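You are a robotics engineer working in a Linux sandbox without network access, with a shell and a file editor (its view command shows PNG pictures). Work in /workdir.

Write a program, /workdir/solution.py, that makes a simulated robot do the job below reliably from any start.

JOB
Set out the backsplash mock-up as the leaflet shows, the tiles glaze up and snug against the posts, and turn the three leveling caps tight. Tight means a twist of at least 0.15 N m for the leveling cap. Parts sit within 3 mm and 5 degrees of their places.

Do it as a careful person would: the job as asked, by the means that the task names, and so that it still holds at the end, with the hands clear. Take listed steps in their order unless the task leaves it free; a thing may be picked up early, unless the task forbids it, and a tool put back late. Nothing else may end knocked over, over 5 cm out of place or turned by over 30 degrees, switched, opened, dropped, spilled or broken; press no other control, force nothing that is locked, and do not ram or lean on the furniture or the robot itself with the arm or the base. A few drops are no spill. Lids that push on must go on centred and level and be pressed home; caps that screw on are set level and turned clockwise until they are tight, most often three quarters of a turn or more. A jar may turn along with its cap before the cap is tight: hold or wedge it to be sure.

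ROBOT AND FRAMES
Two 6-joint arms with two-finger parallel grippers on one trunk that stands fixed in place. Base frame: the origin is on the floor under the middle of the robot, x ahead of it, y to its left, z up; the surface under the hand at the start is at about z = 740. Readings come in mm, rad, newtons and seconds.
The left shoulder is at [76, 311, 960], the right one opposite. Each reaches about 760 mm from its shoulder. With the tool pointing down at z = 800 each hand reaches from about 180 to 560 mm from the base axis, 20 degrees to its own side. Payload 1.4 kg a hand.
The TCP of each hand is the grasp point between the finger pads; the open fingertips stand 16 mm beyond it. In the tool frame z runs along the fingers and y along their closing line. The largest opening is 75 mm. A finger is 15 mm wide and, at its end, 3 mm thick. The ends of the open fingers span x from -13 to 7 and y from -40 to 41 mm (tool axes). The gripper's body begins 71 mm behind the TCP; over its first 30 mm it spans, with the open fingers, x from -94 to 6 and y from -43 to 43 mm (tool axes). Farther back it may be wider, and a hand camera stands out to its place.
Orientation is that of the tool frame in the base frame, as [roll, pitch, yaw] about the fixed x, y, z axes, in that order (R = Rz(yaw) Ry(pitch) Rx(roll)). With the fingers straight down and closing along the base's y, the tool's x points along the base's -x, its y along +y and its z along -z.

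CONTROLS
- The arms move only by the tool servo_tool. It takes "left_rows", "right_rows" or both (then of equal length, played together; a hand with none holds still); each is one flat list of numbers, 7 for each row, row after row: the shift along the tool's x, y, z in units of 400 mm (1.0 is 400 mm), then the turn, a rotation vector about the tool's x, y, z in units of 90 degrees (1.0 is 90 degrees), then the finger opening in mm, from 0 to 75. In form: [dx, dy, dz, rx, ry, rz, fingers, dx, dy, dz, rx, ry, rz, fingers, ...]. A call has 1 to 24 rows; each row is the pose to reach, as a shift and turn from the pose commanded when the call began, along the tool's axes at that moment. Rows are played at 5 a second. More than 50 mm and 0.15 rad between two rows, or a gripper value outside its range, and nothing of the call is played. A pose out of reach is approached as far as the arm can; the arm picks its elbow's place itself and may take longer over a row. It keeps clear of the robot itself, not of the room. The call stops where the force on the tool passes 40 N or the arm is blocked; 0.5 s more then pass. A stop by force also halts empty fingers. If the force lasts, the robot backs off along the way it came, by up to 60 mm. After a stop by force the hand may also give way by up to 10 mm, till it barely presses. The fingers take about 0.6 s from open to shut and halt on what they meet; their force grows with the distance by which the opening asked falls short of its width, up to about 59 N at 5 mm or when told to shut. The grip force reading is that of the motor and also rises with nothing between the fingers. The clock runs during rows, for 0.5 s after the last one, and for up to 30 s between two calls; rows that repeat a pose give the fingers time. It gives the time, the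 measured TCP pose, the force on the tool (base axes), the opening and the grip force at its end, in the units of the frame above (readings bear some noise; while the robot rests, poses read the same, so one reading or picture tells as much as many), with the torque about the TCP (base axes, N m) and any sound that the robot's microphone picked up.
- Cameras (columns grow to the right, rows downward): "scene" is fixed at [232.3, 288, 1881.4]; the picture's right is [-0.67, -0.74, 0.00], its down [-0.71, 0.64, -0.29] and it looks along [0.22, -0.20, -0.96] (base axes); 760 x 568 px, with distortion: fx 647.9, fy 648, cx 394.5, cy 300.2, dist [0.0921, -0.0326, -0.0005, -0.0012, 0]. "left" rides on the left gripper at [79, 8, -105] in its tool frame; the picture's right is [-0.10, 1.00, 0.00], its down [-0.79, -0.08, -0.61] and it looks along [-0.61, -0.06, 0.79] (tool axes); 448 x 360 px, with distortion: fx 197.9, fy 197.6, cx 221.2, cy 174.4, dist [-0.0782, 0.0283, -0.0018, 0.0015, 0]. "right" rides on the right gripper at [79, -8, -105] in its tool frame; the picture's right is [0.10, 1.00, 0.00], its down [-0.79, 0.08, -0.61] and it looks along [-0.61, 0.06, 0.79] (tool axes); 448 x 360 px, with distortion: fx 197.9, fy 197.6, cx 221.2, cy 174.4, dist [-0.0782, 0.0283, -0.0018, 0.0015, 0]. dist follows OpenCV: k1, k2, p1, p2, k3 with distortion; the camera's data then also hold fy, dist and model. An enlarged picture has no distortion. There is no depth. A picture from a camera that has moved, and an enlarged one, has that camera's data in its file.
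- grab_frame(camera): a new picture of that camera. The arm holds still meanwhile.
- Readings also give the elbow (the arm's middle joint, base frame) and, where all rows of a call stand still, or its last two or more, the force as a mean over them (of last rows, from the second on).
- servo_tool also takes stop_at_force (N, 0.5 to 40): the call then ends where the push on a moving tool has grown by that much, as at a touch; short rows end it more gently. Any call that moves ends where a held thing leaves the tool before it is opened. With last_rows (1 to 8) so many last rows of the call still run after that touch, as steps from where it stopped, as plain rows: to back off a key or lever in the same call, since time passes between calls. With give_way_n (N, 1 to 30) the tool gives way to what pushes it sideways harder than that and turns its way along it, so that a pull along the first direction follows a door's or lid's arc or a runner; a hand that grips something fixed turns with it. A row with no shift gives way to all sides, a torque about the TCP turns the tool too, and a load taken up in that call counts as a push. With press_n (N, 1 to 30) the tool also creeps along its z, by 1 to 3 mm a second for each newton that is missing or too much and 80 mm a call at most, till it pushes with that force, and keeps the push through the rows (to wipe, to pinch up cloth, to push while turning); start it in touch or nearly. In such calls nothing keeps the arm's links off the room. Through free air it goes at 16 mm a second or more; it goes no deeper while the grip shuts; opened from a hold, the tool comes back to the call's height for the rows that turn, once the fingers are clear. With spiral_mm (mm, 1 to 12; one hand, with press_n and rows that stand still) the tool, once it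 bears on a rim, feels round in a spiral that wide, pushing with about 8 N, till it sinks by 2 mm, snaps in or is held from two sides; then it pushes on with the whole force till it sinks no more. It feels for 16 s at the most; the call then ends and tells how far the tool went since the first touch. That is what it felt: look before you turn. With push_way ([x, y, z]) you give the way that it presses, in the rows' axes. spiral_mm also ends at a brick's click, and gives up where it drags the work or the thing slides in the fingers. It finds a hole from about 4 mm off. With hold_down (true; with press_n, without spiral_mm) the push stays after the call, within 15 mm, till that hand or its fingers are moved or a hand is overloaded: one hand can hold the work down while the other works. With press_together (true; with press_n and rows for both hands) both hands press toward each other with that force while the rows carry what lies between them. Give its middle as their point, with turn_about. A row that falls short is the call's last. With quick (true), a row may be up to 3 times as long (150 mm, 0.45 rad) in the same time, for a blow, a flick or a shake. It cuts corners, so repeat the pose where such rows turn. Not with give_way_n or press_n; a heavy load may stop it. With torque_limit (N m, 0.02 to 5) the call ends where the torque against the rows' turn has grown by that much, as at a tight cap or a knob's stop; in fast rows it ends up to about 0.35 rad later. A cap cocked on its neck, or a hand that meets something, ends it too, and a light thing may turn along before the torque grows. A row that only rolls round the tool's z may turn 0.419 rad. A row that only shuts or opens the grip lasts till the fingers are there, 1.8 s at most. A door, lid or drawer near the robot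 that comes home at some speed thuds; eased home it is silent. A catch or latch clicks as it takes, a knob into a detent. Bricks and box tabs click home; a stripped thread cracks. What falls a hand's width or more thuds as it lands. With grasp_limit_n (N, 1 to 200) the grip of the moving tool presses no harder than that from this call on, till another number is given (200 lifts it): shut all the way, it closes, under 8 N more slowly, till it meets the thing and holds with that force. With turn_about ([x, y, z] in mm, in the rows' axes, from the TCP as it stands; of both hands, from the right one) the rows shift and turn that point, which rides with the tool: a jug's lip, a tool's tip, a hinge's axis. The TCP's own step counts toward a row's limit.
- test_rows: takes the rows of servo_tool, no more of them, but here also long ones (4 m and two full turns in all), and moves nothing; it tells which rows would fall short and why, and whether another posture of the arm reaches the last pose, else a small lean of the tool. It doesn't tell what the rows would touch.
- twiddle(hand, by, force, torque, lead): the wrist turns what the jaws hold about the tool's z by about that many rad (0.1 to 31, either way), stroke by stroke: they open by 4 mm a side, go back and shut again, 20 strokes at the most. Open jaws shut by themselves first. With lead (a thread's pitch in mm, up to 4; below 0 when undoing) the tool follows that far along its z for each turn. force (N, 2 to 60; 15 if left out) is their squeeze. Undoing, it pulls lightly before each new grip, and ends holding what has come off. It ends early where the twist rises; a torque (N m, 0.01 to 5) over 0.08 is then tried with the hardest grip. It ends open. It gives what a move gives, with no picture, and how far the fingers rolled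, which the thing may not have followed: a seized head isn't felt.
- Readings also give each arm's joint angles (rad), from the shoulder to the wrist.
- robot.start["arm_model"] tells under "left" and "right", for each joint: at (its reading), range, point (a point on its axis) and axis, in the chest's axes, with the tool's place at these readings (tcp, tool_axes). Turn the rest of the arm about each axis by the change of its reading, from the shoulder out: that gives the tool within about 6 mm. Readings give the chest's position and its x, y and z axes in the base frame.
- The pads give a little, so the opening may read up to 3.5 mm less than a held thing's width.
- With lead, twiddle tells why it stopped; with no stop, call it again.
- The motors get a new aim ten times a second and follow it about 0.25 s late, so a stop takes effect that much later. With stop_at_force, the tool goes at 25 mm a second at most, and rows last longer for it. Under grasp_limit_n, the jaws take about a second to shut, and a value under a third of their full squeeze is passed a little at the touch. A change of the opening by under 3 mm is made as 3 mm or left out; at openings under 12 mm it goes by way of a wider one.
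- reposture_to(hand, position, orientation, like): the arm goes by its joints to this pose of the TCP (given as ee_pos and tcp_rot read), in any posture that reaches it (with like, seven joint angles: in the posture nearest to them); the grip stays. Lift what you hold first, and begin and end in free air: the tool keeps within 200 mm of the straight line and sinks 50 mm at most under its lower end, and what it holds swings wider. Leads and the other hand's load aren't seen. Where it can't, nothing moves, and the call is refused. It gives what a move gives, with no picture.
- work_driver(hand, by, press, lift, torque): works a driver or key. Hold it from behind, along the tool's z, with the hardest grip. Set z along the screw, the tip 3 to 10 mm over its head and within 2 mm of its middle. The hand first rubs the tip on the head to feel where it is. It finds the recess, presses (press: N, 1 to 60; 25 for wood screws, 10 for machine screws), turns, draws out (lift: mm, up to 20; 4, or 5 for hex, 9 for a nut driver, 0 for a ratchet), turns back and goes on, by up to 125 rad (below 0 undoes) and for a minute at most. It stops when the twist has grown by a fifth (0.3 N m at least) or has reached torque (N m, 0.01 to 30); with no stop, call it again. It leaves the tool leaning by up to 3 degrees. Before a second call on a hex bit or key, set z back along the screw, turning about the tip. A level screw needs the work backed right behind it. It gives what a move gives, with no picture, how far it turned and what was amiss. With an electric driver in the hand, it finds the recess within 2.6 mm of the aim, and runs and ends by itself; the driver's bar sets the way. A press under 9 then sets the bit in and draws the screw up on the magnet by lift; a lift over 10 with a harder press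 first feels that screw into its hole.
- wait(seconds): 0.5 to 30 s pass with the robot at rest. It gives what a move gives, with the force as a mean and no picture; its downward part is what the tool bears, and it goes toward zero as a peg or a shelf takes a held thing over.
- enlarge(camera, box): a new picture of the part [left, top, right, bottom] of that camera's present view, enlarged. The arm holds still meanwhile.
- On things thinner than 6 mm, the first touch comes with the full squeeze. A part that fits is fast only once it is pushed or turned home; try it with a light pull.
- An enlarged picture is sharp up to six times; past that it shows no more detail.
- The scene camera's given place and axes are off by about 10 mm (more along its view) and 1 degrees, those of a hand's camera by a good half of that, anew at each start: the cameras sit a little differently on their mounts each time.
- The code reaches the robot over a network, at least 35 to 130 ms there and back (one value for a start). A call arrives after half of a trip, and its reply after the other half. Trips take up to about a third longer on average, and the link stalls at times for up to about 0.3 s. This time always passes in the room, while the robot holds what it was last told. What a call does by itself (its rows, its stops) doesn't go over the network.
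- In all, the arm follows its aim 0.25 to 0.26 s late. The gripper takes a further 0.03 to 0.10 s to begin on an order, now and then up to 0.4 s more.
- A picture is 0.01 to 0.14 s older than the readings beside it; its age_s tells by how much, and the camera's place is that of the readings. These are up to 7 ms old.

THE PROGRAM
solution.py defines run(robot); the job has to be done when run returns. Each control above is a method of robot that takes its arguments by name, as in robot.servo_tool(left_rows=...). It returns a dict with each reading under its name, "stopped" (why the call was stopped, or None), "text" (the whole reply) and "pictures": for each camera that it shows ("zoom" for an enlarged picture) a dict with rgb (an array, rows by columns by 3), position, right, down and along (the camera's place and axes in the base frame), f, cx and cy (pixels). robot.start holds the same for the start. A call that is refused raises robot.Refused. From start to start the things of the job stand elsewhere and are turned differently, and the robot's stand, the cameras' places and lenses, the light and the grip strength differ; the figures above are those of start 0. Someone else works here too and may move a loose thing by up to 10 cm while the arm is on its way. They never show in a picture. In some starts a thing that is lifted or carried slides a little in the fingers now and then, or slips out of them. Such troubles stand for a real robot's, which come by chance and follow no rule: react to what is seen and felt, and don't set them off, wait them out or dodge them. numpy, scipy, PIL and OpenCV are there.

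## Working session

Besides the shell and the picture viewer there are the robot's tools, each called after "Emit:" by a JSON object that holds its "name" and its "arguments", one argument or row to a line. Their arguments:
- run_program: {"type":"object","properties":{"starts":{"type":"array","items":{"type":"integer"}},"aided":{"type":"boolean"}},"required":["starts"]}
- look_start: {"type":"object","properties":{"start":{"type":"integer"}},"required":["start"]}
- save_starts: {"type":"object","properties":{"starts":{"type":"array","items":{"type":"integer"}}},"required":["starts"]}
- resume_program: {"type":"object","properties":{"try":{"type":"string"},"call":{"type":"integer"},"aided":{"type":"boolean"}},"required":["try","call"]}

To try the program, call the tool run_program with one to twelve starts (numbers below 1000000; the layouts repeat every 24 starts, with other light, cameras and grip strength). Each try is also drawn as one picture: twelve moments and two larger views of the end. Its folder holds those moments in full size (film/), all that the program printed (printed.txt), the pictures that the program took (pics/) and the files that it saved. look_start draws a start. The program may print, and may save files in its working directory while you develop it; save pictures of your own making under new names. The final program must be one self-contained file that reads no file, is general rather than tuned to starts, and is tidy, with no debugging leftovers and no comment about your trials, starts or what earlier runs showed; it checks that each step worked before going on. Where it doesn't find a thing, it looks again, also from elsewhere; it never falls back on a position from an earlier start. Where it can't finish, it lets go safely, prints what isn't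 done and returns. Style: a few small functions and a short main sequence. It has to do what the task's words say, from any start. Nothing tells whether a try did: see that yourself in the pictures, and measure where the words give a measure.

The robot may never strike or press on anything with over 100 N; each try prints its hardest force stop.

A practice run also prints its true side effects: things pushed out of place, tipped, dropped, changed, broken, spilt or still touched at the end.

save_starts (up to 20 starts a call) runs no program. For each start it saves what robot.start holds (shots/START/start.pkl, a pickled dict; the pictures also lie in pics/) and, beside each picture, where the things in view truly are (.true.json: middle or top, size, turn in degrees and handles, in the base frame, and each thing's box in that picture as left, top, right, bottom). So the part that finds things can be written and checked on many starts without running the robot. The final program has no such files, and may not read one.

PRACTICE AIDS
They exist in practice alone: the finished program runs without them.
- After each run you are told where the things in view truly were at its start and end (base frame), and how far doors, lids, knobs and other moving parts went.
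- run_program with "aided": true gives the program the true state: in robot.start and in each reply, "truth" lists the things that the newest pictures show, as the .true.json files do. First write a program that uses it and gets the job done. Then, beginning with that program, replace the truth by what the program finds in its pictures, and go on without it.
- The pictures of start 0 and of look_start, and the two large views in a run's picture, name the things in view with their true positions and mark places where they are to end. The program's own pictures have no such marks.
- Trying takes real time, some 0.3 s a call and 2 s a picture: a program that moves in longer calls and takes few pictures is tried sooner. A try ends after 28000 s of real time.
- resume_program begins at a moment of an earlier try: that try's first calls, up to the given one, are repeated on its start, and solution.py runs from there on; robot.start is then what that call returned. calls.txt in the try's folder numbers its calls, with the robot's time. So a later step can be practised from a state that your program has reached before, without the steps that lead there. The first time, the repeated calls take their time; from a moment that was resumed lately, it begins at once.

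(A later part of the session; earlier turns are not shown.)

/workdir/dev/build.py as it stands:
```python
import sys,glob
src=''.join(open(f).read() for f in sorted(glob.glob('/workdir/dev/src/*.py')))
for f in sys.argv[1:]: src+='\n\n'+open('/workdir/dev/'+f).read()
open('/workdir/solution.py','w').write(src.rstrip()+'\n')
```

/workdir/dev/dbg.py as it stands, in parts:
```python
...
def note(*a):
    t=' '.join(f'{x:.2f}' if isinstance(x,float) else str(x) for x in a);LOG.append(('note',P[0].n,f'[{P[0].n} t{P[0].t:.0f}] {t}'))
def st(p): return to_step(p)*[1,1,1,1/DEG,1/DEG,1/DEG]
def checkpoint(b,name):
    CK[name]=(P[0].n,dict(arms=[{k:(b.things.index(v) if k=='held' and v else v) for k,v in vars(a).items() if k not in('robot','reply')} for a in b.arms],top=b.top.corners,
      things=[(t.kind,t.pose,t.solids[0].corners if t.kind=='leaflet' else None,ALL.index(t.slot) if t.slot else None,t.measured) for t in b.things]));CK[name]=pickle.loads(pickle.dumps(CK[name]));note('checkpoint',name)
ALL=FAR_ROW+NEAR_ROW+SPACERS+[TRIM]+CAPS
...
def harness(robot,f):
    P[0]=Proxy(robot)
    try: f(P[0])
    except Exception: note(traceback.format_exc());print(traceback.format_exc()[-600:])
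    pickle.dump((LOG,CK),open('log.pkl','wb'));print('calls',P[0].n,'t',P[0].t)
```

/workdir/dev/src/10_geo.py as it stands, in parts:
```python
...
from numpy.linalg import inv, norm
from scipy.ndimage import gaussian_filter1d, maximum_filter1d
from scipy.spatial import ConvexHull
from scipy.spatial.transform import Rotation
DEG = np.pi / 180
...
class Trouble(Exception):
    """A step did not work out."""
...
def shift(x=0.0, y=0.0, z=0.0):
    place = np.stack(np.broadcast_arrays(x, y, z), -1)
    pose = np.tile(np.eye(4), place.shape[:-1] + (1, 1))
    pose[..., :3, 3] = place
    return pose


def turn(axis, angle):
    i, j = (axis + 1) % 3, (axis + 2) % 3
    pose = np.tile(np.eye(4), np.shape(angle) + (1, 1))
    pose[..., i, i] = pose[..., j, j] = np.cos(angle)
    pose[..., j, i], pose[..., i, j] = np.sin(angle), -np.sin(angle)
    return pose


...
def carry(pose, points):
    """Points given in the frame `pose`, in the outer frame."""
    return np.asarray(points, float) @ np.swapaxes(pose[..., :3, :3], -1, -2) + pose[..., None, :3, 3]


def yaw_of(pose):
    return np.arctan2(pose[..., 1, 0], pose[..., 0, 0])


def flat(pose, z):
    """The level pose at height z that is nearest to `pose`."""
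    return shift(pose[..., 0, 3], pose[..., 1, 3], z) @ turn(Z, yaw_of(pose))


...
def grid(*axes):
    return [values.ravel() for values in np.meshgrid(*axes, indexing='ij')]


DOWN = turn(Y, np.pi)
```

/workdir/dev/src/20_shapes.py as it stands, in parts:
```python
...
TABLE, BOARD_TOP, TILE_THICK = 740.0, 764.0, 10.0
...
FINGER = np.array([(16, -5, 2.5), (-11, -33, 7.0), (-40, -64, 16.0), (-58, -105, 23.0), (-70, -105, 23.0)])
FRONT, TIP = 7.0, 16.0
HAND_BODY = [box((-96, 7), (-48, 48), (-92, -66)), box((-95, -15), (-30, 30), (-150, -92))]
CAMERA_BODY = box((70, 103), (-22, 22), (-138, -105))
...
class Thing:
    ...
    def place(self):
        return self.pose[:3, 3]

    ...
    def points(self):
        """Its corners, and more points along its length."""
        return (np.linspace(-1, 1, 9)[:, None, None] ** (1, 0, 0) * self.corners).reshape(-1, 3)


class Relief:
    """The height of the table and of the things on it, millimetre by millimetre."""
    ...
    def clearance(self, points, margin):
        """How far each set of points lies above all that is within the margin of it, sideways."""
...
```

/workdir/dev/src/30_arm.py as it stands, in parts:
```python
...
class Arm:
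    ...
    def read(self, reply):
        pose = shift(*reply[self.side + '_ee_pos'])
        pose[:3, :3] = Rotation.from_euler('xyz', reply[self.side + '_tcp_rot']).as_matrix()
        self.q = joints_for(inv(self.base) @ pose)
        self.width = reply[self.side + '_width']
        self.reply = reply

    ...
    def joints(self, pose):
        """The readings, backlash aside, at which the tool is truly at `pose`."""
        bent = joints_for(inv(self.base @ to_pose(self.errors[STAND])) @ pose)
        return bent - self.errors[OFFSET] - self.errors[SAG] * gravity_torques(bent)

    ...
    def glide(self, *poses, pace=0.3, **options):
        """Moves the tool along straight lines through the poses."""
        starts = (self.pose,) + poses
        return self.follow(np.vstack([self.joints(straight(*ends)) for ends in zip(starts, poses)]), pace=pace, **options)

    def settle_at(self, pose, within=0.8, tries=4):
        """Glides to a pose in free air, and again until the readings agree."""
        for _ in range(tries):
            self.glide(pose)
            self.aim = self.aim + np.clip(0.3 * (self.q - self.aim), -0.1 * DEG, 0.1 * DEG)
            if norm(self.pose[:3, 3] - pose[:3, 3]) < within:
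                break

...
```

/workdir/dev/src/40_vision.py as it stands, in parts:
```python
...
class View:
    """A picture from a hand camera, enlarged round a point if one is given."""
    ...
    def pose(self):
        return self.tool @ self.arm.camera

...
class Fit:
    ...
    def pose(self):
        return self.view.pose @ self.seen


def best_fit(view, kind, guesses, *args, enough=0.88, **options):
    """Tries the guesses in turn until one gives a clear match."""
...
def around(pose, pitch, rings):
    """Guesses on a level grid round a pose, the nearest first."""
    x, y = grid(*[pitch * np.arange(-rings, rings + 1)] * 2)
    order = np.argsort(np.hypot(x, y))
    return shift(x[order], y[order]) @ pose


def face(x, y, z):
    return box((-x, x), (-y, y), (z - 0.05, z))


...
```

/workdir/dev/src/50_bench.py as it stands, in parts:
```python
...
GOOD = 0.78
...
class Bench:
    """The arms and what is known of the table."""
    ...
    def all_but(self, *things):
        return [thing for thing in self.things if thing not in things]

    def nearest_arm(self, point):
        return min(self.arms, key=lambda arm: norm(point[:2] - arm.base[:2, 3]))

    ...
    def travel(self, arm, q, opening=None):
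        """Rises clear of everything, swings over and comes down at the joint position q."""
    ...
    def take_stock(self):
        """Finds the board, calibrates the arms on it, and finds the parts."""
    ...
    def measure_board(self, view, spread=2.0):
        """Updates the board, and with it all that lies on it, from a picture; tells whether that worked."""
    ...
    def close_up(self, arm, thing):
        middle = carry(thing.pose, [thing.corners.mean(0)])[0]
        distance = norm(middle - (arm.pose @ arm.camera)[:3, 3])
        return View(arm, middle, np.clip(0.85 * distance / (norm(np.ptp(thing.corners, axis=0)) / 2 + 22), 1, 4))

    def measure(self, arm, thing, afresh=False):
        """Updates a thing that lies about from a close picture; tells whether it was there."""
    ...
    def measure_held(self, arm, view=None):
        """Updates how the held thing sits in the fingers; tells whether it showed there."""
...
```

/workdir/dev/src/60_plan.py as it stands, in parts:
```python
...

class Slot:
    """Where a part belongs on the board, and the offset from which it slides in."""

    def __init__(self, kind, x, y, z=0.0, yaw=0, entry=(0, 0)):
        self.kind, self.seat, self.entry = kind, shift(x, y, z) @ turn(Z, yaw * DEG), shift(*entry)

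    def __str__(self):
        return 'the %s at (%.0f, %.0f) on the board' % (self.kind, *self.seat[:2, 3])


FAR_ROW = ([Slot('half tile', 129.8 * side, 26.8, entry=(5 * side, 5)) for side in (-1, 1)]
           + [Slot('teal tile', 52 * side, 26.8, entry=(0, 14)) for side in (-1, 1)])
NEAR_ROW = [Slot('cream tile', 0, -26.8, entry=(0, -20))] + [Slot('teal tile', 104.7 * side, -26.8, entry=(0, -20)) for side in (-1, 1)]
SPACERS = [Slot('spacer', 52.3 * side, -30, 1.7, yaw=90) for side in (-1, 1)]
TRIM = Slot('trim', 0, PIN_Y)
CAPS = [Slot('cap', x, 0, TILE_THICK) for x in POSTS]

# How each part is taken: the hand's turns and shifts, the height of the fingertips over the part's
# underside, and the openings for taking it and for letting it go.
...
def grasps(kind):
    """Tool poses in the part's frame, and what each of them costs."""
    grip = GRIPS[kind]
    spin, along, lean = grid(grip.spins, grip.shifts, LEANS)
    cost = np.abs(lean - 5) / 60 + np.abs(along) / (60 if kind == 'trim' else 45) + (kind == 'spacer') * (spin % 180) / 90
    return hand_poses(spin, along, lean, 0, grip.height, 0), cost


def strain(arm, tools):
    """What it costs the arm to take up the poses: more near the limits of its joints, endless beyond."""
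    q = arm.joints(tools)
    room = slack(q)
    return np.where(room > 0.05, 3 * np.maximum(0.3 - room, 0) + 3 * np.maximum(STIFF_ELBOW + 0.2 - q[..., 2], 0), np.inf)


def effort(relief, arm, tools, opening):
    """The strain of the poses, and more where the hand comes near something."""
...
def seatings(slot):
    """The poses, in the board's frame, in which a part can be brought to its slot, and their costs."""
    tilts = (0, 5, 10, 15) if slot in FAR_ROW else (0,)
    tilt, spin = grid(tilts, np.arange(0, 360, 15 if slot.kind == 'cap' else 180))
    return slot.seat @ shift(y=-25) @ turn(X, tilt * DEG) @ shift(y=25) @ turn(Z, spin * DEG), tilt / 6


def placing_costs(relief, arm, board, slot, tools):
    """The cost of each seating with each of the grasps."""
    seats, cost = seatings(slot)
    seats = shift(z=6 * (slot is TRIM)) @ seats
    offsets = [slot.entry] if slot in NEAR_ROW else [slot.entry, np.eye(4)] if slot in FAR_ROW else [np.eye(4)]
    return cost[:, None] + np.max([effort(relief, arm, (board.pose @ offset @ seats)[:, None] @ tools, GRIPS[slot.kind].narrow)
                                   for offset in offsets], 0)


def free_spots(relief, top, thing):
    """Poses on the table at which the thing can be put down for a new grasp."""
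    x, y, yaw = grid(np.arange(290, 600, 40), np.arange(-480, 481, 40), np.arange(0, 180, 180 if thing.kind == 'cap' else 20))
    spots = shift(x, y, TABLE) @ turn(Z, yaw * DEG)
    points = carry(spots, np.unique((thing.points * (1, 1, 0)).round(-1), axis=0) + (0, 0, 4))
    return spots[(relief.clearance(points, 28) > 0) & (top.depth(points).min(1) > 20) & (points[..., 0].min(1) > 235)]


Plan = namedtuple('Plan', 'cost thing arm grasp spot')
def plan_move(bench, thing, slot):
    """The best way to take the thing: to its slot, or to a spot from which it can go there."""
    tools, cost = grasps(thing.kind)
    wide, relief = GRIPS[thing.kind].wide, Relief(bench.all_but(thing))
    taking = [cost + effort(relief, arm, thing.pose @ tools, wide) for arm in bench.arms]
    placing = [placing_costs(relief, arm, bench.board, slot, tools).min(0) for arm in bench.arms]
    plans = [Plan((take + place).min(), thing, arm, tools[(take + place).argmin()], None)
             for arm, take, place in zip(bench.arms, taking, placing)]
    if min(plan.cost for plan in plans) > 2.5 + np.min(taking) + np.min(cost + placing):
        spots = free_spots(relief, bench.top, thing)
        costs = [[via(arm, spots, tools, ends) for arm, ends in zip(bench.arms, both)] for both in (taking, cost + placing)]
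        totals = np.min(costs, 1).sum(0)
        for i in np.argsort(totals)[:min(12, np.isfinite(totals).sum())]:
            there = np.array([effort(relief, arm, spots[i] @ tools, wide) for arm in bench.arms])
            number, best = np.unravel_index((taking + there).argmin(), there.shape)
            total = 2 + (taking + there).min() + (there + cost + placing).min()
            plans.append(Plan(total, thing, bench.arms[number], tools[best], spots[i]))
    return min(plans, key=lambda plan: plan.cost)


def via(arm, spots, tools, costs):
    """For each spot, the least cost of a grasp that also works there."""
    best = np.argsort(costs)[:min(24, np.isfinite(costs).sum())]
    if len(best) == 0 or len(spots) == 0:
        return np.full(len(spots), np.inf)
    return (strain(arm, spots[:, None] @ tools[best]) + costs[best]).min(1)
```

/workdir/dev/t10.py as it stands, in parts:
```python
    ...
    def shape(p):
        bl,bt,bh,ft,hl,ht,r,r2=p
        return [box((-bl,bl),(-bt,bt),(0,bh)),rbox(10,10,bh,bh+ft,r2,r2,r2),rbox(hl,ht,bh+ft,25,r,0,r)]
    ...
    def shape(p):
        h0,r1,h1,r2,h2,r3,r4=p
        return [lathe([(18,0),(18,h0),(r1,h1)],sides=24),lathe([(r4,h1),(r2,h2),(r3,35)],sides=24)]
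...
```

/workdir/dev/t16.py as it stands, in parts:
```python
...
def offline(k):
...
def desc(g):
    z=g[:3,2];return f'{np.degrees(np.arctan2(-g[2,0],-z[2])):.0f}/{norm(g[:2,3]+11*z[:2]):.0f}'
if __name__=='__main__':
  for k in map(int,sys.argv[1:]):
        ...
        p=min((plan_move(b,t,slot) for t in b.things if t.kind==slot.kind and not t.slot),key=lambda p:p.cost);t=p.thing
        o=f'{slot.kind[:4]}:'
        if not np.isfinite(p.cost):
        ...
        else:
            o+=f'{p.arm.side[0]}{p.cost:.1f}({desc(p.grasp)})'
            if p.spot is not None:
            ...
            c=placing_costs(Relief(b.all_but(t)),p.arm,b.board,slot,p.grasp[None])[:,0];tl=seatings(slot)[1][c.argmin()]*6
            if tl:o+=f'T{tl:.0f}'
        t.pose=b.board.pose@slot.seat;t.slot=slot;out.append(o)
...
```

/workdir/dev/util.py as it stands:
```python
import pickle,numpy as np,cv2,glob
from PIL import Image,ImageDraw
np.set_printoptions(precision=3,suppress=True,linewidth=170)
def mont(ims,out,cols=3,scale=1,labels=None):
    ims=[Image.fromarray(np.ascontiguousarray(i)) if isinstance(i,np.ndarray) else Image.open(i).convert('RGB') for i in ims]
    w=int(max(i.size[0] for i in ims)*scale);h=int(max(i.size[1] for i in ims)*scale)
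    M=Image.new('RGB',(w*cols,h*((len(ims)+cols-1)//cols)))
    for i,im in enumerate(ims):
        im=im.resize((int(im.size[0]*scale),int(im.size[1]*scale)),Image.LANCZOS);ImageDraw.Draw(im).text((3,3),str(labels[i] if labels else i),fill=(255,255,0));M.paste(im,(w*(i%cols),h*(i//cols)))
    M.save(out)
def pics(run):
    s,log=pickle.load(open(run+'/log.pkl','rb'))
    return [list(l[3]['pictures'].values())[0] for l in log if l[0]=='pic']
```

```bash
cd /workdir/dev; python3 - <<'E'
p='src/60_plan.py';s=open(p).read()
a=s.index("class Slot:");b=s.index("SPACERS =")
s=s[:a]+'''class Slot:
    """Where a part belongs on the board, and the offsets (x, y, yaw) through which the hand slides it there."""

    def __init__(self, kind, x, y, z=0.0, yaw=0, way=((0, 0, 0),)):
        self.kind, self.seat = kind, shift(x, y, z) @ turn(Z, yaw * DEG)
        self.way = [shift(x + dx, y + dy) @ turn(Z, spin * DEG) @ shift(-x, -y) for dx, dy, spin in way]

    def __str__(self):
        return 'the %s at (%.0f, %.0f) on the board' % (self.kind, *self.seat[:2, 3])


# A full tile barely fits between two posts, so it enters corner first and is swung in along the middle post.
CORNER_FIRST = np.array([(6, 10, 4), (6, 6.5, 4), (-6.5, 6, 4), (-5, -1, 2), (-1, -4.5, 0)])
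DIAGONAL = np.array([(5, 5, 0), (-3, -3, 0)])
FAR_ROW = ([Slot('teal tile', 52 * side, 26.8, way=CORNER_FIRST * (side, 1, side)) for side in (-1, 1)]
           + [Slot('half tile', 129.8 * side, 26.8, way=DIAGONAL * (side, 1, 1)) for side in (-1, 1)])
NEAR_ROW = [Slot(kind, x, -26.8, way=[(0, -20, 0)]) for kind, x in (('cream tile', 0), ('teal tile', -104.7), ('teal tile', 104.7))]
'''+s[b:]
s=s.replace("""    offsets = [slot.entry] if slot in NEAR_ROW else [slot.entry, np.eye(4)] if slot in FAR_ROW else [np.eye(4)]
""","""    offsets = slot.way[:1] + [np.eye(4)] * (slot in FAR_ROW)
""")
s=s.replace("""    points = carry(spots, np.unique((thing.points * (1, 1, 0)).round(-1), axis=0) + (0, 0, 4))
    return spots[(relief.clearance(points, 28) > 0) & (top.depth(points).min(1) > 20) & (points[..., 0].min(1) > 235)]
""","""    return spots[crowding(relief, top, thing, spots) == 0]
""")
s=s.replace('''def free_spots(''','''def crowding(relief, top, thing, poses):
    """How near the thing comes to others in each pose on the table: 0 with room for the hand, endless with none."""
    points = carry(poses, thing.points)
    points[..., 2] = TABLE + 4
    fine = (relief.clearance(points, 1) > 0) & (top.depth(points).min(1) > 20) & (points[..., 0].min(1) > 235)
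    return np.where(fine, 2 * (relief.clearance(points, 12) < 0) + (relief.clearance(points, 28) < 0), np.inf)


def free_spots(''')
s+='''

def fingertip_poses(arm, point):
    """Tool poses with the lowest corner of the shut fingers at a point, and their costs."""
    away = point - arm.base[:3, 3]
    lean, spin = grid(np.arange(-10, 61, 5), np.arange(-105, 106, 15))
    tools = turn(Z, np.arctan2(away[1], away[0])) @ turn(Y, -lean * DEG) @ turn(Z, spin * DEG) @ DOWN
    tips = carry(tools, FINGER_EDGES[:4])
    weights = np.exp(-2 * tips[..., 2:])
    lowest = (tips * weights).sum(1) / weights.sum(1)
    lowest[:, 2] = tips[..., 2].min(1)
    return shift(*(point - lowest).T) @ tools, np.abs(lean) / 60 + np.abs(spin) / 400


def distances_to_go(bench, relief, thing, cell):
    """For a grid of shifts of the thing, the cost of dragging it on to where it is easy to take."""
    steps = np.arange(-25, 26) * cell
    poses = shift(*grid(steps, steps)) @ thing.pose
    toll = 1 + crowding(relief, bench.top, thing, poses)
    to_go = np.full(len(poses), np.inf)
    to_go[toll == 1] = 6 * np.min([via(arm, poses[toll == 1], *grasps(thing.kind)) for arm in bench.arms], 0)
    to_go, toll = to_go.reshape(len(steps), -1), toll.reshape(len(steps), -1)
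    for _ in steps:
        to_go = np.minimum(to_go, minimum_filter(to_go, 3) + toll)
    return np.minimum(to_go, minimum_filter(to_go, 3) + 4)


def plan_drag(bench, thing, cell=20):
    """The best straight pull, with a fingertip on its top, for a thing that cannot be taken where it lies."""
    relief = Relief(bench.all_but(thing))
    angles = yaw_of(thing.pose) + np.arange(24) * 15 * DEG
    ways = np.column_stack([np.cos(angles), np.sin(angles)])
    shifts = ways[:, None] * cell * np.arange(1, 21)[:, None]
    moves = shift(shifts[..., 0], shifts[..., 1])
    toll = 1 + crowding(relief, bench.top, thing, moves.reshape(-1, 4, 4) @ thing.pose).reshape(moves.shape[:2])
    left = distances_to_go(bench, relief, thing, cell)[tuple(np.moveaxis(np.int32((shifts / cell).round()) + 25, -1, 0))]
    route = (0.7 * toll.cumsum(1) + left) / 4
    size, best = thing.corners.max(0), Plan(np.inf, thing, None, None, None)
    for x, y in zip(*grid(np.linspace(-1, 1, 5) * (size[0] - 12), np.unique([-1, 0, 1] * max(size[1:2] - 12, np.zeros(1))))):
        point = carry(thing.pose, [(x, y, size[2])])[0]
        lever = (point - thing.place)[:2]
        skew = (np.abs(ways @ (lever[1], -lever[0])) + np.maximum(-ways @ lever, 0)) / (20 + size[0] / 3)
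        for arm in bench.arms:
            tools, cost = fingertip_poses(arm, point)
            cost = cost + effort(relief, arm, tools, 0)
            for i in np.argsort(cost)[:min(3, np.isfinite(cost).sum())]:
                total = np.where(np.isfinite(route), 0.0, np.inf)
                total[total == 0] = effort(relief, arm, moves[total == 0] @ tools[i], 0)
                total = cost[i] + np.maximum.accumulate(total, 1) + route + skew[:, None]
                if total.min() < best.cost:
                    best = Plan(total.min(), thing, arm, inv(thing.pose) @ tools[i], moves.reshape(-1, 4, 4)[total.argmin()] @ thing.pose)
    return best


def plan_push(bench, thing, way, distance):
    """The arm and the pose in which its shut fingers touch the middle of a tile's side, to push it along `way`."""
    relief, depth = Relief(bench.all_but(thing)), -((carry(thing.pose, thing.corners) - thing.place) @ way).min()
    point, options = thing.place - depth * way + (0, 0, 3), []
    for arm in bench.arms:
        tools, cost = fingertip_poses(arm, point)
        edges = carry(tools, FINGER_EDGES) - point
        ahead = np.where(edges[..., 2] < TILE_THICK - 3, edges @ way, -np.inf)
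        weights = np.exp(2 * (ahead - ahead.max(1, keepdims=True)))[..., None]
        contact = (edges * weights).sum(1) / weights.sum(1)
        tools = shift(-contact[:, 0], -contact[:, 1]) @ tools
        overhang = ahead.max(1) - np.where(edges[..., 2] < 3.5, edges @ way, -np.inf).max(1)
        cost = cost + overhang / 2 + np.max([effort(relief, arm, shift(*along * way) @ tools, 0) for along in (-7, distance)], 0)
        options.append((cost.min(), arm, tools[cost.argmin()]))
    return min(options, key=lambda option: option[0])
'''
open(p,'w').write(s)
p='src/20_shapes.py';s=open(p).read()
s=s.replace("""HAND_BODY = [""","""FINGER_EDGES = np.array([(x, y, z) for z, back, thick in np.linspace(FINGER[0], FINGER[1], 28)
                         for x in (back, FRONT) for y in (-thick, thick)])
HAND_BODY = [""")
s=s.replace("""        return (np.linspace(-1, 1, 9)[:, None, None] ** (1, 0, 0) * self.corners).reshape(-1, 3)""",
"""        shares = np.linspace(-1, 1, int(self.corners[:, 0].max() / 10) + 1)[1:-1]
        return np.vstack([self.corners] + [self.corners * (share, 1, 1) for share in shares])""")
open(p,'w').write(s)
p='src/10_geo.py';s=open(p).read()
s=s.replace("maximum_filter1d\n","maximum_filter1d, minimum_filter\n")
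open(p,'w').write(s)
E
cat > t19.py <<'E'
from t16 import *
def run(k,b=None):
    b=b or offline(k);t0=time.time();out=[]
    for slot in FAR_ROW+NEAR_ROW+SPACERS+[TRIM]+CAPS:
        o=f'{slot.kind[:4]}:'
        for _ in range(5):
            c=[t for t in b.things if t.kind==slot.kind and not t.slot]
            p=min((plan_move(b,t,slot) for t in c),key=lambda p:p.cost);t=p.thing
            if not np.isfinite(p.cost):
                r=min(norm(t.place[:2]-a.base[:2,3]) for a in b.arms)
                p=min((plan_drag(b,t) for t in c),key=lambda p:p.cost) if slot.kind not in('spacer','cap') else p;t=p.thing
                if not np.isfinite(p.cost):o+=f'STUCK{r:.0f}';break
                z=(t.pose@p.grasp)[:3,2];o+=f'D{p.arm.side[0]}{r:.0f}/{np.degrees(np.arccos(-z[2])):.0f}@{carry(p.grasp,[(0,0,16)])[0,0]:.0f}{(p.spot[:2,3]-t.place[:2]).round().astype(int).tolist()}'.replace(' ','');t.pose=p.spot;continue
            o+=f'{p.arm.side[0]}{p.cost:.1f}({desc(p.grasp)})'
            if p.spot is not None:t.pose=p.spot;o+='>';continue
            c=placing_costs(Relief(b.all_but(t)),p.arm,b.board,slot,p.grasp[None])[:,0];tl=seatings(slot)[1][c.argmin()]*6
            if tl:o+=f'T{tl:.0f}'
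            if slot in NEAR_ROW:
                t.pose=b.board.pose@slot.way[0]@slot.seat;c,a,tool=plan_push(b,t,b.board.pose[:3,1],20);o+=f'P{c:.1f}'
            break
        t.pose=b.board.pose@slot.seat;t.slot=slot;out.append(o)
    print(k,round(time.time()-t0),' '.join(out),flush=True)
if __name__=='__main__':
  for k in map(int,sys.argv[1:]):run(k)
E
export OMP_NUM_THREADS=1; (timeout 550 python3 t19.py 0 1 2 3 4 5 > /tmp/o1 2>&1 & timeout 550 python3 t19.py 6 7 8 9 10 11 > /tmp/o2 2>&1; wait); cat /tmp/o1 /tmp/o2
```

```text
0 7 teal:l0.4(30/0) teal:l0.8(35/0) half:r2.1(5/0)>l0.1(5/0) half:r3.0(50/0)>r0.3(5/12) crea:l0.4(0/15)P0.4 teal:l0.5(-5/15)P0.4 teal:l1.8(45/15)P0.4 spac:r0.7(30/0) spac:r1.1(45/0) trim:l0.0(5/0) cap:r0.6(40/0) cap:r0.3(25/0) cap:r0.0(5/0)
1 6 teal:l0.4(30/0) teal:l1.5(35/15) half:r2.0(35/0) half:r0.3(25/0) crea:l0.8(10/30)P0.4 teal:l0.9(40/15)P0.4 teal:Dl601/40@-2[-113,39]l0.9(40/15)P0.4 spac:r0.5(35/0) spac:r0.8(50/0) trim:r0.0(5/0) cap:r0.3(25/0) cap:r0.0(5/0) cap:r0.0(5/0)
2 6 teal:r0.2(20/0) teal:l2.0(5/0)>r0.0(5/0) half:r0.6(35/6) half:r0.8(-20/0) crea:l0.8(35/15)P0.4 teal:l0.7(10/0)P0.4 teal:l2.2(40/30)P0.4 spac:r0.0(5/0) spac:STUCK696 trim:Dr577/30@1[-22,138]r2.6(50/0) cap:r0.2(15/0) cap:r0.0(5/0) cap:r0.0(5/0)
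3 10 teal:r0.0(5/0) teal:l2.0(5/0)>r0.0(5/0) half:r2.8(30/12)T10 half:Dr730/60@-7[-260,14]r0.5(20/6) crea:r1.8(35/15)P0.2 teal:Dl561/25@-0[-80,4]l2.5(5/0)>r0.5(-5/15)P0.2 teal:Dl685/50@-35[-39,-9]r2.4(40/30)P0.3 spac:r0.0(5/0) spac:r0.0(5/0) trim:Dr659/50@-81[-11,-160]Dr645/50@-0[-15,-13]Dr632/45@-0[-91,-79]Dr560/30@-1[-40,3]r0.8(-10/0) cap:r0.0(5/0) cap:r0.0(5/0) cap:r0.1(5/0)
4 5 teal:r0.3(25/0) teal:r0.6(40/0) half:r1.0(35/6) half:r0.3(25/0) crea:r0.8(35/15)P0.3 teal:l0.8(10/30)P0.4 teal:l2.3(45/30)P0.4 spac:r0.0(5/0) spac:r1.7(45/0) trim:STUCK628 cap:r0.2(20/0) cap:r0.0(5/0) cap:r0.0(5/0)
5 8 teal:r0.4(30/0) teal:l2.0(5/0)>r0.0(5/0) half:r1.2(35/6) half:r2.5(35/0)>r0.0(5/0) crea:l0.8(35/15)P0.3 teal:l0.6(5/0)P0.4 teal:Dl563/25@-1[-80,1]l1.0(45/15)P0.4 spac:r0.0(5/0) spac:r0.1(10/0) trim:l3.1(50/80) cap:r0.2(20/0) cap:r0.0(5/0) cap:r0.0(5/0)
6 8 teal:l0.0(5/0) teal:l0.3(25/0) half:r2.1(5/0)>l0.1(0/0) half:r0.3(25/0) crea:l0.4(0/15)P0.4 teal:l0.7(10/0)P0.4 teal:l0.8(30/15)P0.4 spac:l0.5(-5/0) spac:r0.5(35/0) trim:Dl642/35@-161[-5,140]Dl598/35@1[-60,-2]l1.7(40/0) cap:l0.0(5/0) cap:l0.0(5/0) cap:r0.0(5/0)
7 8 teal:r0.5(35/0) teal:l2.3(5/0)>r0.3(20/0) half:r1.6(35/6) half:Dr710/60@-5[-211,-61]r0.3(15/0) crea:l0.8(35/15)P0.4 teal:l2.0(5/0)P0.4 teal:Dl591/35@0[-95,31]l2.3(45/15)P0.4 spac:r0.7(45/0) spac:r2.4(45/0) trim:r3.3(45/80) cap:r0.3(20/0) cap:r0.0(5/0) cap:r0.0(5/0)
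8 6 teal:l0.0(5/0) teal:l0.3(25/0) half:r2.0(5/0)>l0.0(5/0) half:r4.1(45/6)>r0.3(25/0) crea:l0.4(0/15)P0.4 teal:l0.5(0/15)P0.4 teal:l1.4(35/30)P0.4 spac:l0.0(5/0) spac:r0.2(15/0) trim:l2.5(40/80) cap:l0.0(5/0) cap:r0.4(30/0) cap:r0.2(0/0)
9 7 teal:l2.0(40/0)T5 teal:l3.3(35/0)T10 half:r3.2(5/0)>l1.2(-10/0) half:r1.0(50/0) crea:l0.8(15/30)P0.4 teal:l1.9(50/30)P0.4 teal:Dl586/30@-1[-97,-24]l0.9(40/15)P0.3 spac:l0.3(20/0) spac:r0.3(25/0) trim:Dl700/45@-158[-11,320]Dl622/45@0[-35,115]Dl602/40@-1[-120,-4]l0.2(15/0) cap:l0.2(20/0) cap:r0.5(35/0) cap:r0.3(20/0)
10 7 teal:l0.2(15/0) teal:l0.5(35/0) half:r2.2(5/0)>l0.2(-5/0) half:r0.6(40/0) crea:l0.4(0/15)P0.4 teal:l0.5(-5/15)P0.4 teal:l0.9(40/15)P0.3 spac:l0.2(20/0) spac:r1.9(50/0) trim:Dl638/35@-77[-42,398]Dl543/25@-1[-22,56]l1.7(40/0) cap:l0.0(5/0) cap:r0.4(30/0) cap:r0.2(20/0)
11 7 teal:l1.9(45/0)T5 teal:l2.1(5/0)>r0.1(10/0) half:r2.1(35/0) half:Dr700/55@0[-240,13]r0.3(5/12) crea:l0.8(30/15)P0.4 teal:l0.6(5/0)P0.4 teal:l1.7(45/15)P0.4 spac:r0.5(35/0) spac:r0.6(40/0) trim:Dl634/45@-160[-6,360]Dl587/35@0[-72,69]l1.2(25/0) cap:r0.4(25/0) cap:r0.0(5/0) cap:r0.0(5/0)
```

```bash
cd /workdir/dev; python3 - <<'E'
p='src/60_plan.py';s=open(p).read()
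a=s.index("# How each part is taken");b=s.index("def strain(")
s=s[:a]+'''# How each part is taken: the hand's turns and its shifts along the part, pairs of a sideways tilt and
# the height of the fingertips over the part's underside, and the openings for taking it and letting it go.
Grip = namedtuple('Grip', 'spins shifts stances wide narrow')
FULL_TILE = Grip((0, 180), (-30, -15, 0, 15, 30), [(0, 2.5)], 69, 61)
GRIPS = {
    'teal tile': FULL_TILE,
    'cream tile': FULL_TILE,
    'half tile': Grip((0, 90, 180, 270), (-12, -6, 0, 6, 12), [(0, 2.5)], 69, 60),
    'trim': Grip((0, 180), range(-80, 81, 20), [(0, 5.0), (12, 1.0), (-12, 1.0)], 32, 23),
    'spacer': Grip(np.arange(0, 360, 22.5), (0,), [(0, 13.0), (0, 17.0)], 32, 27),
    'cap': Grip(range(0, 360, 15), (0,), [(0, 15.0)], 46, 38),
}


def grasps(kind):
    """Tool poses in the part's frame, and what each of them costs."""
    grip = GRIPS[kind]
    spin, along, lean, stance = grid(grip.spins, grip.shifts, np.arange(-30, 56, 5), range(len(grip.stances)))
    roll, height = np.array(grip.stances)[stance].T
    tools = turn(Z, spin * DEG) @ shift(along) @ turn(Y, -lean * DEG) @ turn(X, roll * DEG) @ DOWN @ shift(z=-11)
    tips = np.transpose(grid([FINGER[0, 1], FRONT], (-grip.wide / 2, grip.wide / 2), [TIP]))
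    cost = np.abs(lean - 5) / 60 + np.abs(along) / 45 + (stance > 0)
    if kind == 'spacer':
        cost += np.abs(np.sin(spin * DEG)) + 3 * np.abs(np.sin(2 * spin * DEG))
    return shift(z=height - carry(tools, tips)[..., 2].min(-1)) @ tools, cost


'''+s[b:]
s=s.replace('''    to_go[toll == 1] = 6 * np.min([via(arm, poses[toll == 1], *grasps(thing.kind)) for arm in bench.arms], 0)
''','''    tools, cost = grasps(thing.kind)
    easy = (cost < 1.7) & (np.abs(tools[:, 0, 3]) < 16) & (np.abs(np.arcsin(tools[:, 2, 0]) + 0.1) % (15 * DEG) < 0.05)
    to_go[toll < 5] = 6 * np.min([cost[easy] + effort(relief, arm, poses[toll < 5, None] @ tools[easy], GRIPS[thing.kind].wide)
                                  for arm in bench.arms], (0, 2))
    to_go += 2 * toll
''')
open(p,'w').write(s)
E
python3 - <<'E'
import sys;sys.path.insert(0,'/workdir/dev')
import os;os.chdir('/workdir/dev')
from lib import *
for k in('trim','teal tile','half tile','spacer'):
    t,c=grasps(k);e=(c<1.7)&(np.abs(t[:,0,3])<16)&(np.abs(np.arcsin(t[:,2,0])+.1)%(15*DEG)<.05);print(k,len(t),e.sum(),np.unique(np.degrees(np.arcsin(t[e,2,0])).round()))
E
```

```text
trim 972 20 [-5. 10. 25.]
teal tile 180 14 [-5. 10. 25.]
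half tile 360 58 [-5. 10. 25.]
spacer 576 18 [-5. 10. 25.]
```

```bash
cd /workdir/dev; python3 - <<'E'
p='src/60_plan.py';s=open(p).read()
s=s.replace("def grasps(kind):","def grasps(kind, leans=range(-30, 56, 5), shifts=None):")
s=s.replace("grid(grip.spins, grip.shifts, np.arange(-30, 56, 5), range","grid(grip.spins, shifts or grip.shifts, leans, range")
s=s.replace('''    tools, cost = grasps(thing.kind)
    easy = (cost < 1.7) & (np.abs(tools[:, 0, 3]) < 16) & (np.abs(np.arcsin(tools[:, 2, 0]) + 0.1) % (15 * DEG) < 0.05)
    to_go[toll < 5] = 6 * np.min([cost[easy] + effort(relief, arm, poses[toll < 5, None] @ tools[easy], GRIPS[thing.kind].wide)
                                  for arm in bench.arms], (0, 2))
''','''    tools, cost = grasps(thing.kind, leans=(-5, 10, 25), shifts=(0,))
    to_go[toll < 5] = 6 * np.min([cost + effort(relief, arm, poses[toll < 5, None] @ tools, GRIPS[thing.kind].wide)
                                  for arm in bench.arms], (0, 2))
''')
open(p,'w').write(s)
E
cat > src/70_skills.py <<'E'


# ---------------------------------------------------------------- taking and putting down

def approach(bench, plan, opening):
    """Brings the hand over a thing, makes sure that it is still there, and gives the tool pose at it."""
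    arm, thing, expected = plan.arm, plan.thing, plan.thing.place
    bench.travel(arm, arm.joints(shift(z=45) @ thing.pose @ plan.grasp), opening)
    if not bench.measure(arm, thing) or norm(thing.place - expected) > 12:
        thing.measured = False
        raise Trouble('the %s is not where it was' % thing.kind)
    return thing.pose @ plan.grasp


def pick(bench, plan):
    arm, thing = plan.arm, plan.thing
    tool = approach(bench, plan, GRIPS[thing.kind].wide)
    arm.glide(shift(z=16) @ tool)
    arm.settle_at(tool, within=1.3, tries=2)
    arm.grip(0)
    arm.held, arm.grasp, thing.slot = thing, inv(arm.pose) @ thing.pose, None
    arm.grasp[1, 3] = inv(plan.grasp)[1, 3]
    arm.glide(shift(z=25) @ arm.pose)
    if not bench.measure_held(arm):
        raise Trouble('the %s is not in the fingers' % thing.kind)


def let_go(arm, rise=30):
    thing = arm.held
    thing.pose, arm.held = arm.pose @ arm.grasp, None
    arm.glide(arm.pose)
    arm.grip(arm.width + 11)
    arm.glide(shift(z=14) @ arm.pose, shift(z=rise) @ arm.pose)


def put_down(bench, arm, spot):
    thing = arm.held
    bench.travel(arm, arm.joints(shift(z=25) @ spot @ inv(arm.grasp)))
    arm.glide(shift(z=-3) @ spot @ inv(arm.grasp), pace=0.15)
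    let_go(arm)
    thing.pose = flat(thing.pose, TABLE)


def drag(bench, plan):
    """Presses a fingertip on the thing and slides it to the plan's spot."""
    arm, thing = plan.arm, plan.thing
    start = approach(bench, plan, 0)
    end = shift(*(plan.spot[:2, 3] - thing.place[:2])) @ start
    arm.settle_at(shift(z=6) @ start, within=1.5, tries=2)
    arm.glide(shift(z=-7) @ start, pace=0.15)
    arm.glide(shift(z=-7) @ end, pace=0.25)
    arm.glide(shift(z=25) @ end)
    thing.pose, thing.measured = end @ inv(plan.grasp), False


# ---------------------------------------------------------------- work on the board

def hover_over(bench, arm, slot, height):
    """Brings the held part over its slot and measures both; gives the tool pose for an offset from the seat."""
    relief = Relief(bench.all_but(arm.held))
    costs = placing_costs(relief, arm, bench.board, slot, inv(arm.grasp)[None])[:, 0]
    seat = seatings(slot)[0][costs.argmin()]

    def tool(offset=np.eye(4), z=0.0):
        return bench.board.pose @ shift(z=z) @ offset @ seat @ inv(arm.grasp)

    bench.travel(arm, arm.joints(tool(slot.way[0], height)))
    view, before = View(arm), arm.grasp
    if bench.measure_held(arm, view) and norm(carry(before, arm.held.corners) - carry(arm.grasp, arm.held.corners), axis=1).max() < 4:
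        arm.grasp, arm.held.pose = before, arm.pose @ before
    bench.measure_board(view)
    return tool


def lay_tile(bench, arm, slot):
    tool = hover_over(bench, arm, slot, 24)
    arm.settle_at(tool(slot.way[0], 5))
    arm.glide(tool(slot.way[0], 0), pace=0.1, relax=len(slot.way) == 1)
    arm.glide(*[tool(offset, -0.5) for offset in slot.way], tool(slot.way[-1], -1.5), pace=0.06)
    arm.held.slot = slot
    let_go(arm)


def push(bench, thing, sign):
    """Pushes a tile across the board until it is stopped by the posts."""
    distance = abs(offset_of(bench, thing)[Y]) + 5
    cost, arm, tool = plan_push(bench, thing, sign * bench.board.pose[:3, Y], distance)
    if not np.isfinite(cost):
        raise Trouble('%s cannot be pushed home' % thing.slot)
    tool = inv(bench.board.pose) @ tool
    bench.travel(arm, arm.joints(bench.board.pose @ shift(0, -7 * sign, 40) @ tool), 0)
    bench.measure_board(View(arm))
    back, home = (bench.board.pose @ shift(y=sign * along) @ tool for along in (-7, distance))
    arm.settle_at(back, within=1.2, tries=2)
    arm.glide(home, pace=0.1)
    back = shift(*-11 * sign * bench.board.pose[:3, Y]) @ home
    arm.glide(back, shift(z=30) @ back)
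    thing.pose = shift(*sign * (distance - 5) * bench.board.pose[:3, Y]) @ thing.pose


def offset_of(bench, thing):
    """How far a part is from its seat: x and y along the board, z, and its turn in degrees."""
    pose = inv(bench.board.pose) @ thing.pose
    spin = yaw_of(pose) - yaw_of(thing.slot.seat)
    return np.append(pose[:3, 3] - thing.slot.seat[:3, 3], (spin / DEG + 90) % 180 - 90)


def inspect(bench, thing):
    """Measures a tile against the board, both in one view, and gives its offset from its seat."""
    for lean, spin in ((0, 0), (10, 40), (10, -40)):
        arm = bench.nearest_arm(thing.place)
        if bench.face(arm, thing.place, lean, 0, spin, 170) and bench.measure_board(View(arm)):
            guess = flat(inv(bench.board.pose) @ thing.pose, 0)
            fit = best_fit(bench.close_up(arm, thing), thing.kind, bench.board.pose @ around(guess, 4, 1),
                           [3, 3, 0.2, 0.002, 0.002, 0.04], others=bench.all_but(thing), search=3)
            if fit.score > GOOD:
                thing.pose = fit.pose
                return offset_of(bench, thing)
    raise Trouble('%s is not to be seen' % thing.slot)
E
cat > p5.py <<'E'
def fetch(b,slot):
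    for _ in range(6):
        c=[t for t in b.things if t.kind==slot.kind and not t.slot]
        for t in c:
            if not t.measured:
                arm=b.nearest_arm(t.place);b.face(arm,t.place);was=t.pose;note('close',t.kind,b.measure(arm,t,True),st(t.pose),'vs exp',st(inv(was)@t.pose)[[0,1,5]])
        p=min((plan_move(b,t,slot) for t in c),key=lambda p:p.cost)
        far=[t for t in c if not np.isfinite(plan_move(b,t,slot).cost)]
        if far and slot.kind!='spacer':
            p=plan_drag(b,far[0]);note('drag',p.thing.kind,p.cost,p.arm.side,p.spot[:3,3]-p.thing.place,st(p.grasp));drag(b,p);continue
        note('plan',slot,p.cost,p.arm.side,p.spot is not None)
        pick(b,p);note('held w',p.arm.width,st(p.arm.grasp@p.grasp))
        if p.spot is None: return p.arm
        put_down(b,p.arm,p.spot)
def job(robot):
    b=Bench(robot);b.take_stock();note([t.kind for t in b.things]);checkpoint(b,'stock')
    for slot in FAR_ROW+NEAR_ROW:
        arm=fetch(b,slot);t=arm.held;lay_tile(b,arm,slot);note('left at',offset_of(b,t));note('SEEN',slot,inspect(b,t))
        if slot in NEAR_ROW: push(b,t,1);note('PUSHED',inspect(b,t))
        checkpoint(b,str(ALL.index(slot)))
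def run(robot): harness(robot,job)
E
export OMP_NUM_THREADS=1; timeout 300 python3 t19.py 2 4 3 9 | sed 's/.*\(spac:.*spac.*\) cap.*cap.*cap.*/\1/'; python3 build.py dbg.py p5.py
```

```text
spac:r0.0(5/0) spac:r6.4(55/0) trim:r2.2(31/0)
spac:r0.0(5/0) spac:r1.7(45/0) trim:Dr628/35@-1[-57,-20]r2.0(5/0)
spac:r0.0(5/0) spac:r0.0(5/0) trim:Dr659/50@-81[-11,-160]Dr645/50@-0[-15,-13]Dr632/45@-0[-91,-79]r1.5(31/0)
spac:l0.3(20/0) spac:r0.3(25/0) trim:Dl700/45@-158[-11,320]Dl622/45@0[-35,115]l6.1(46/0)>l0.2(15/0)
```

Emit:
{"name": "run_program", "arguments": {
  "starts": [1,3,7,9]
}}

```text
start 1: the program ran to its end; ended at 160 s after 85 calls; force stops 0; side effects: none; picture: runs/013_start1/film.png
truly, at the start (base frame, mm): tile mock-up board middle [466.0, -37.0, 769.0], turned -90.0 degrees; cream half tile middle [480.0, -395.0, 745.0], turned 163.0 degrees; teal subway tile middle [424.0, 251.0, 745.0], turned -87.0 degrees; teal subway tile middle [662.0, 444.0, 745.0], turned 8.0 degrees; cream half tile middle [572.0, -392.0, 745.0], turned -43.0 degrees; teal subway tile middle [653.0, 205.0, 745.0], turned 101.0 degrees; cream subway tile middle [551.0, 254.0, 745.0], turned -107.0 degrees; teal subway tile middle [343.0, 394.0, 745.0], turned -95.0 degrees; joint spacer middle [689.0, -437.0, 752.0], turned 56.0 degrees; joint spacer middle [613.0, -72.0, 752.0], turned -68.0 degrees; edge trim middle [322.0, 56.0, 745.0], turned -78.0 degrees; leveling cap middle [267.0, -281.0, 757.0], turned 11.0 degrees; leveling cap middle [395.0, -372.0, 757.0], turned -43.0 degrees; leveling cap middle [349.0, -484.0, 757.0], turned -122.0 degrees
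truly, at the end (base frame, mm): tile mock-up board middle [466.0, -37.0, 769.0], turned -90.0 degrees; cream half tile middle [480.0, -395.0, 745.0], turned 163.0 degrees; teal subway tile middle [424.0, 251.0, 745.0], turned -87.0 degrees; teal subway tile middle [662.0, 444.0, 745.0], turned 8.0 degrees; cream half tile middle [572.0, -392.0, 745.0], turned -43.0 degrees; teal subway tile middle [659.0, 263.0, 745.0], turned 102.0 degrees; cream subway tile middle [551.0, 254.0, 745.0], turned -107.0 degrees; teal subway tile middle [343.0, 394.0, 745.0], turned -95.0 degrees; joint spacer middle [689.0, -437.0, 752.0], turned 56.0 degrees; joint spacer middle [613.0, -72.0, 752.0], turned -68.0 degrees; edge trim middle [322.0, 56.0, 745.0], turned -78.0 degrees; leveling cap middle [267.0, -281.0, 757.0], turned 11.0 degrees; leveling cap middle [395.0, -372.0, 757.0], turned -43.0 degrees; leveling cap middle [349.0, -484.0, 757.0], turned -122.0 degrees; leaflet middle [849.0, -65.0, 873.0], turned -87.0 degrees
,arm,slot);note('left at',offset_of(b,t));note('SEEN',slot,inspect(b,t))
  File "solution.py", line 1198, in fetch
    p=plan_drag(b,far[0]);note('drag',p.thing.kind,p.cost,p.arm.side,p.spot[:3,3]-p.thing.place,st(p.grasp));drag(b,p);continue
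                                                                                                             ~~~~^^^^^
  File "solution.py", line 1069, in drag
    start = approach(bench, plan, 0)
  File "solution.py", line 1033, in approach
    raise Trouble('the %s is not where it was' % thing.kind)
<run_path>.Trouble: the teal tile is not where it was

calls 85 t 159.6

start 3: the program ran to its end; ended at 120 s after 65 calls; force stops 0; side effects: none; picture: runs/013_start3/film.png
truly, at the start (base frame, mm): tile mock-up board middle [425.0, -186.0, 769.0], turned 16.0 degrees; cream half tile middle [732.0, -585.0, 745.0], turned 57.0 degrees; teal subway tile middle [346.0, 7.0, 745.0], turned -175.0 degrees; teal subway tile middle [618.0, 244.0, 745.0], turned 87.0 degrees; cream half tile middle [542.0, -626.0, 745.0], turned -133.0 degrees; teal subway tile middle [693.0, 39.0, 745.0], turned 28.0 degrees; cream subway tile middle [520.0, 47.0, 745.0], turned -85.0 degrees; teal subway tile middle [500.0, 254.0, 745.0], turned -144.0 degrees; joint spacer middle [382.0, -364.0, 752.0], turned -115.0 degrees; joint spacer middle [506.0, -367.0, 752.0], turned 67.0 degrees; edge trim middle [713.0, -209.0, 745.0], turned 86.0 degrees; leveling cap middle [263.0, -405.0, 757.0], turned 106.0 degrees; leveling cap middle [327.0, -387.0, 757.0], turned 153.0 degrees; leveling cap middle [388.0, -415.0, 757.0], turned -15.0 degrees
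truly, at the end (base frame, mm): tile mock-up board middle [425.0, -186.0, 769.0], turned 16.0 degrees; cream half tile middle [732.0, -585.0, 745.0], turned 57.0 degrees; teal subway tile middle [346.0, 7.0, 745.0], turned -175.0 degrees; teal subway tile middle [618.0, 244.0, 745.0], turned 87.0 degrees; cream half tile middle [542.0, -626.0, 745.0], turned -133.0 degrees; teal subway tile middle [693.0, 39.0, 745.0], turned 28.0 degrees; cream subway tile middle [520.0, 47.0, 745.0], turned -85.0 degrees; teal subway tile middle [500.0, 254.0, 745.0], turned -144.0 degrees; joint spacer middle [382.0, -364.0, 752.0], turned -115.0 degrees; joint spacer middle [506.0, -367.0, 752.0], turned 67.0 degrees; edge trim middle [713.0, -209.0, 745.0], turned 86.0 degrees; leveling cap middle [263.0, -405.0, 757.0], turned 106.0 degrees; leveling cap middle [327.0, -387.0, 757.0], turned 153.0 degrees; leveling cap middle [388.0, -415.0, 757.0], turned -15.0 degrees
                ~~~~~~~~~~~~^^
  File "solution.py", line 754, in take_stock
    if self.face(arm, carry(self.board.pose, [(along, 0, 0)])[0], lean, roll, spin, distance):
       ~~~~~~~~~^^^^^^^^^^^^^^^^^^^^^^^^^^^^^^^^^^^^^^^^^^^^^^^^^^^^^^^^^^^^^^^^^^^^^^^^^^^^^
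  File "solution.py", line 726, in face
    self.travel(arm, q[fine.argmax()], None if arm.held else 75)
    ~~~~~~~~~~~^^^^^^^^^^^^^^^^^^^^^^^^^^^^^^^^^^^^^^^^^^^^^^^^^
  File "solution.py", line 714, in travel
    raise Trouble('the %s arm was stopped on its way' % arm.side)
<run_path>.Trouble: the left arm was stopped on its way

calls 65 t 119.9

start 7: the program ran to its end; ended at 177 s after 91 calls; force stops 0; side effects: none; picture: runs/013_start7/film.png
truly, at the start (base frame, mm): tile mock-up board middle [486.0, -82.0, 769.0], turned -86.0 degrees; cream half tile middle [764.0, -390.0, 745.0], turned -14.0 degrees; teal subway tile middle [311.0, 116.0, 745.0], turned 14.0 degrees; teal subway tile middle [578.0, 372.0, 745.0], turned -85.0 degrees; cream half tile middle [543.0, -455.0, 745.0], turned 1.0 degrees; teal subway tile middle [647.0, 229.0, 745.0], turned -93.0 degrees; cream subway tile middle [443.0, 192.0, 745.0], turned -88.0 degrees; teal subway tile middle [457.0, 329.0, 745.0], turned -55.0 degrees; joint spacer middle [715.0, -258.0, 752.0], turned 172.0 degrees; joint spacer middle [685.0, -315.0, 752.0], turned -103.0 degrees; edge trim middle [642.0, -72.0, 745.0], turned -103.0 degrees; leveling cap middle [386.0, -340.0, 757.0], turned 169.0 degrees; leveling cap middle [466.0, -319.0, 757.0], turned -146.0 degrees; leveling cap middle [403.0, -499.0, 757.0], turned 69.0 degrees
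truly, at the end (base frame, mm): tile mock-up board middle [486.0, -82.0, 769.0], turned -86.0 degrees; cream half tile middle [764.0, -390.0, 745.0], turned -14.0 degrees; teal subway tile middle [311.0, 116.0, 745.0], turned 14.0 degrees; teal subway tile middle [568.0, 285.0, 745.0], turned -85.0 degrees; cream half tile middle [543.0, -455.0, 745.0], turned 1.0 degrees; teal subway tile middle [643.0, 228.0, 745.0], turned -93.0 degrees; cream subway tile middle [443.0, 192.0, 745.0], turned -88.0 degrees; teal subway tile middle [457.0, 329.0, 745.0], turned -55.0 degrees; joint spacer middle [715.0, -258.0, 752.0], turned 172.0 degrees; joint spacer middle [685.0, -315.0, 752.0], turned -103.0 degrees; edge trim middle [642.0, -72.0, 745.0], turned -103.0 degrees; leveling cap middle [386.0, -340.0, 757.0], turned 169.0 degrees; leveling cap middle [466.0, -319.0, 757.0], turned -146.0 degrees; leveling cap middle [403.0, -499.0, 757.0], turned 69.0 degrees
(b,t))
  File "solution.py", line 1200, in fetch
    pick(b,p);note('held w',p.arm.width,st(p.arm.grasp@p.grasp))
    ~~~~^^^^^
  File "solution.py", line 1039, in pick
    tool = approach(bench, plan, GRIPS[thing.kind].wide)
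  File "solution.py", line 1030, in approach
    bench.travel(arm, arm.joints(shift(z=45) @ thing.pose @ plan.grasp), opening)
    ~~~~~~~~~~~~^^^^^^^^^^^^^^^^^^^^^^^^^^^^^^^^^^^^^^^^^^^^^^^^^^^^^^^^^^^^^^^^^
  File "solution.py", line 714, in travel
    raise Trouble('the %s arm was stopped on its way' % arm.side)
<run_path>.Trouble: the right arm was stopped on its way

calls 91 t 176.9

start 9: the program ran to its end; ended at 212 s after 115 calls; force stops 0; side effects: none; picture: runs/013_start9/film.png
truly, at the start (base frame, mm): tile mock-up board middle [538.0, 36.0, 769.0], turned -91.0 degrees; cream half tile middle [645.0, -331.0, 745.0], turned 34.0 degrees; teal subway tile middle [365.0, 175.0, 745.0], turned -126.0 degrees; teal subway tile middle [605.0, 514.0, 745.0], turned -76.0 degrees; cream half tile middle [512.0, -328.0, 745.0], turned -71.0 degrees; teal subway tile middle [730.0, 336.0, 745.0], turned -28.0 degrees; cream subway tile middle [457.0, 299.0, 745.0], turned -79.0 degrees; teal subway tile middle [293.0, 352.0, 745.0], turned -33.0 degrees; joint spacer middle [425.0, -70.0, 752.0], turned 92.0 degrees; joint spacer middle [472.0, -417.0, 752.0], turned 127.0 degrees; edge trim middle [693.0, -2.0, 745.0], turned -88.0 degrees; leveling cap middle [352.0, -126.0, 757.0], turned -142.0 degrees; leveling cap middle [432.0, -211.0, 757.0], turned 88.0 degrees; leveling cap middle [397.0, -378.0, 757.0], turned 32.0 degrees
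truly, at the end (base frame, mm): tile mock-up board middle [538.0, 36.0, 769.0], turned -91.0 degrees; cream half tile middle [645.0, -331.0, 745.0], turned 34.0 degrees; teal subway tile middle [566.0, 87.0, 769.0], turned 89.0 degrees; teal subway tile middle [601.0, 513.0, 745.0], turned -76.0 degrees; cream half tile middle [512.0, -328.0, 745.0], turned -71.0 degrees; teal subway tile middle [730.0, 336.0, 745.0], turned -28.0 degrees; cream subway tile middle [457.0, 299.0, 745.0], turned -79.0 degrees; teal subway tile middle [293.0, 352.0, 745.0], turned -33.0 degrees; joint spacer middle [425.0, -70.0, 752.0], turned 92.0 degrees; joint spacer middle [472.0, -417.0, 752.0], turned 127.0 degrees; edge trim middle [693.0, -2.0, 745.0], turned -88.0 degrees; leveling cap middle [352.0, -126.0, 757.0], turned -142.0 degrees; leveling cap middle [432.0, -211.0, 757.0], turned 88.0 degrees; leveling cap middle [397.0, -378.0, 757.0], turned 32.0 degrees
Traceback (most recent call last):
  File "solution.py", line 1184, in harness
    try: f(P[0])
         ~^^^^^^
  File "solution.py", line 1206, in job
    arm=fetch(b,slot);t=arm.held;lay_tile(b,arm,slot);note('left at',offset_of(b,t));note('SEEN',slot,inspect(b,t))
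  File "solution.py", line 1200, in fetch
    pick(b,p);note('held w',p.arm.width,st(p.arm.grasp@p.grasp))
    ~~~~^^^^^
  File "solution.py", line 1047, in pick
    raise Trouble('the %s is not in the fingers' % thing.kind)
<run_path>.Trouble: the teal tile is not in the fingers

calls 115 t 212.3
```

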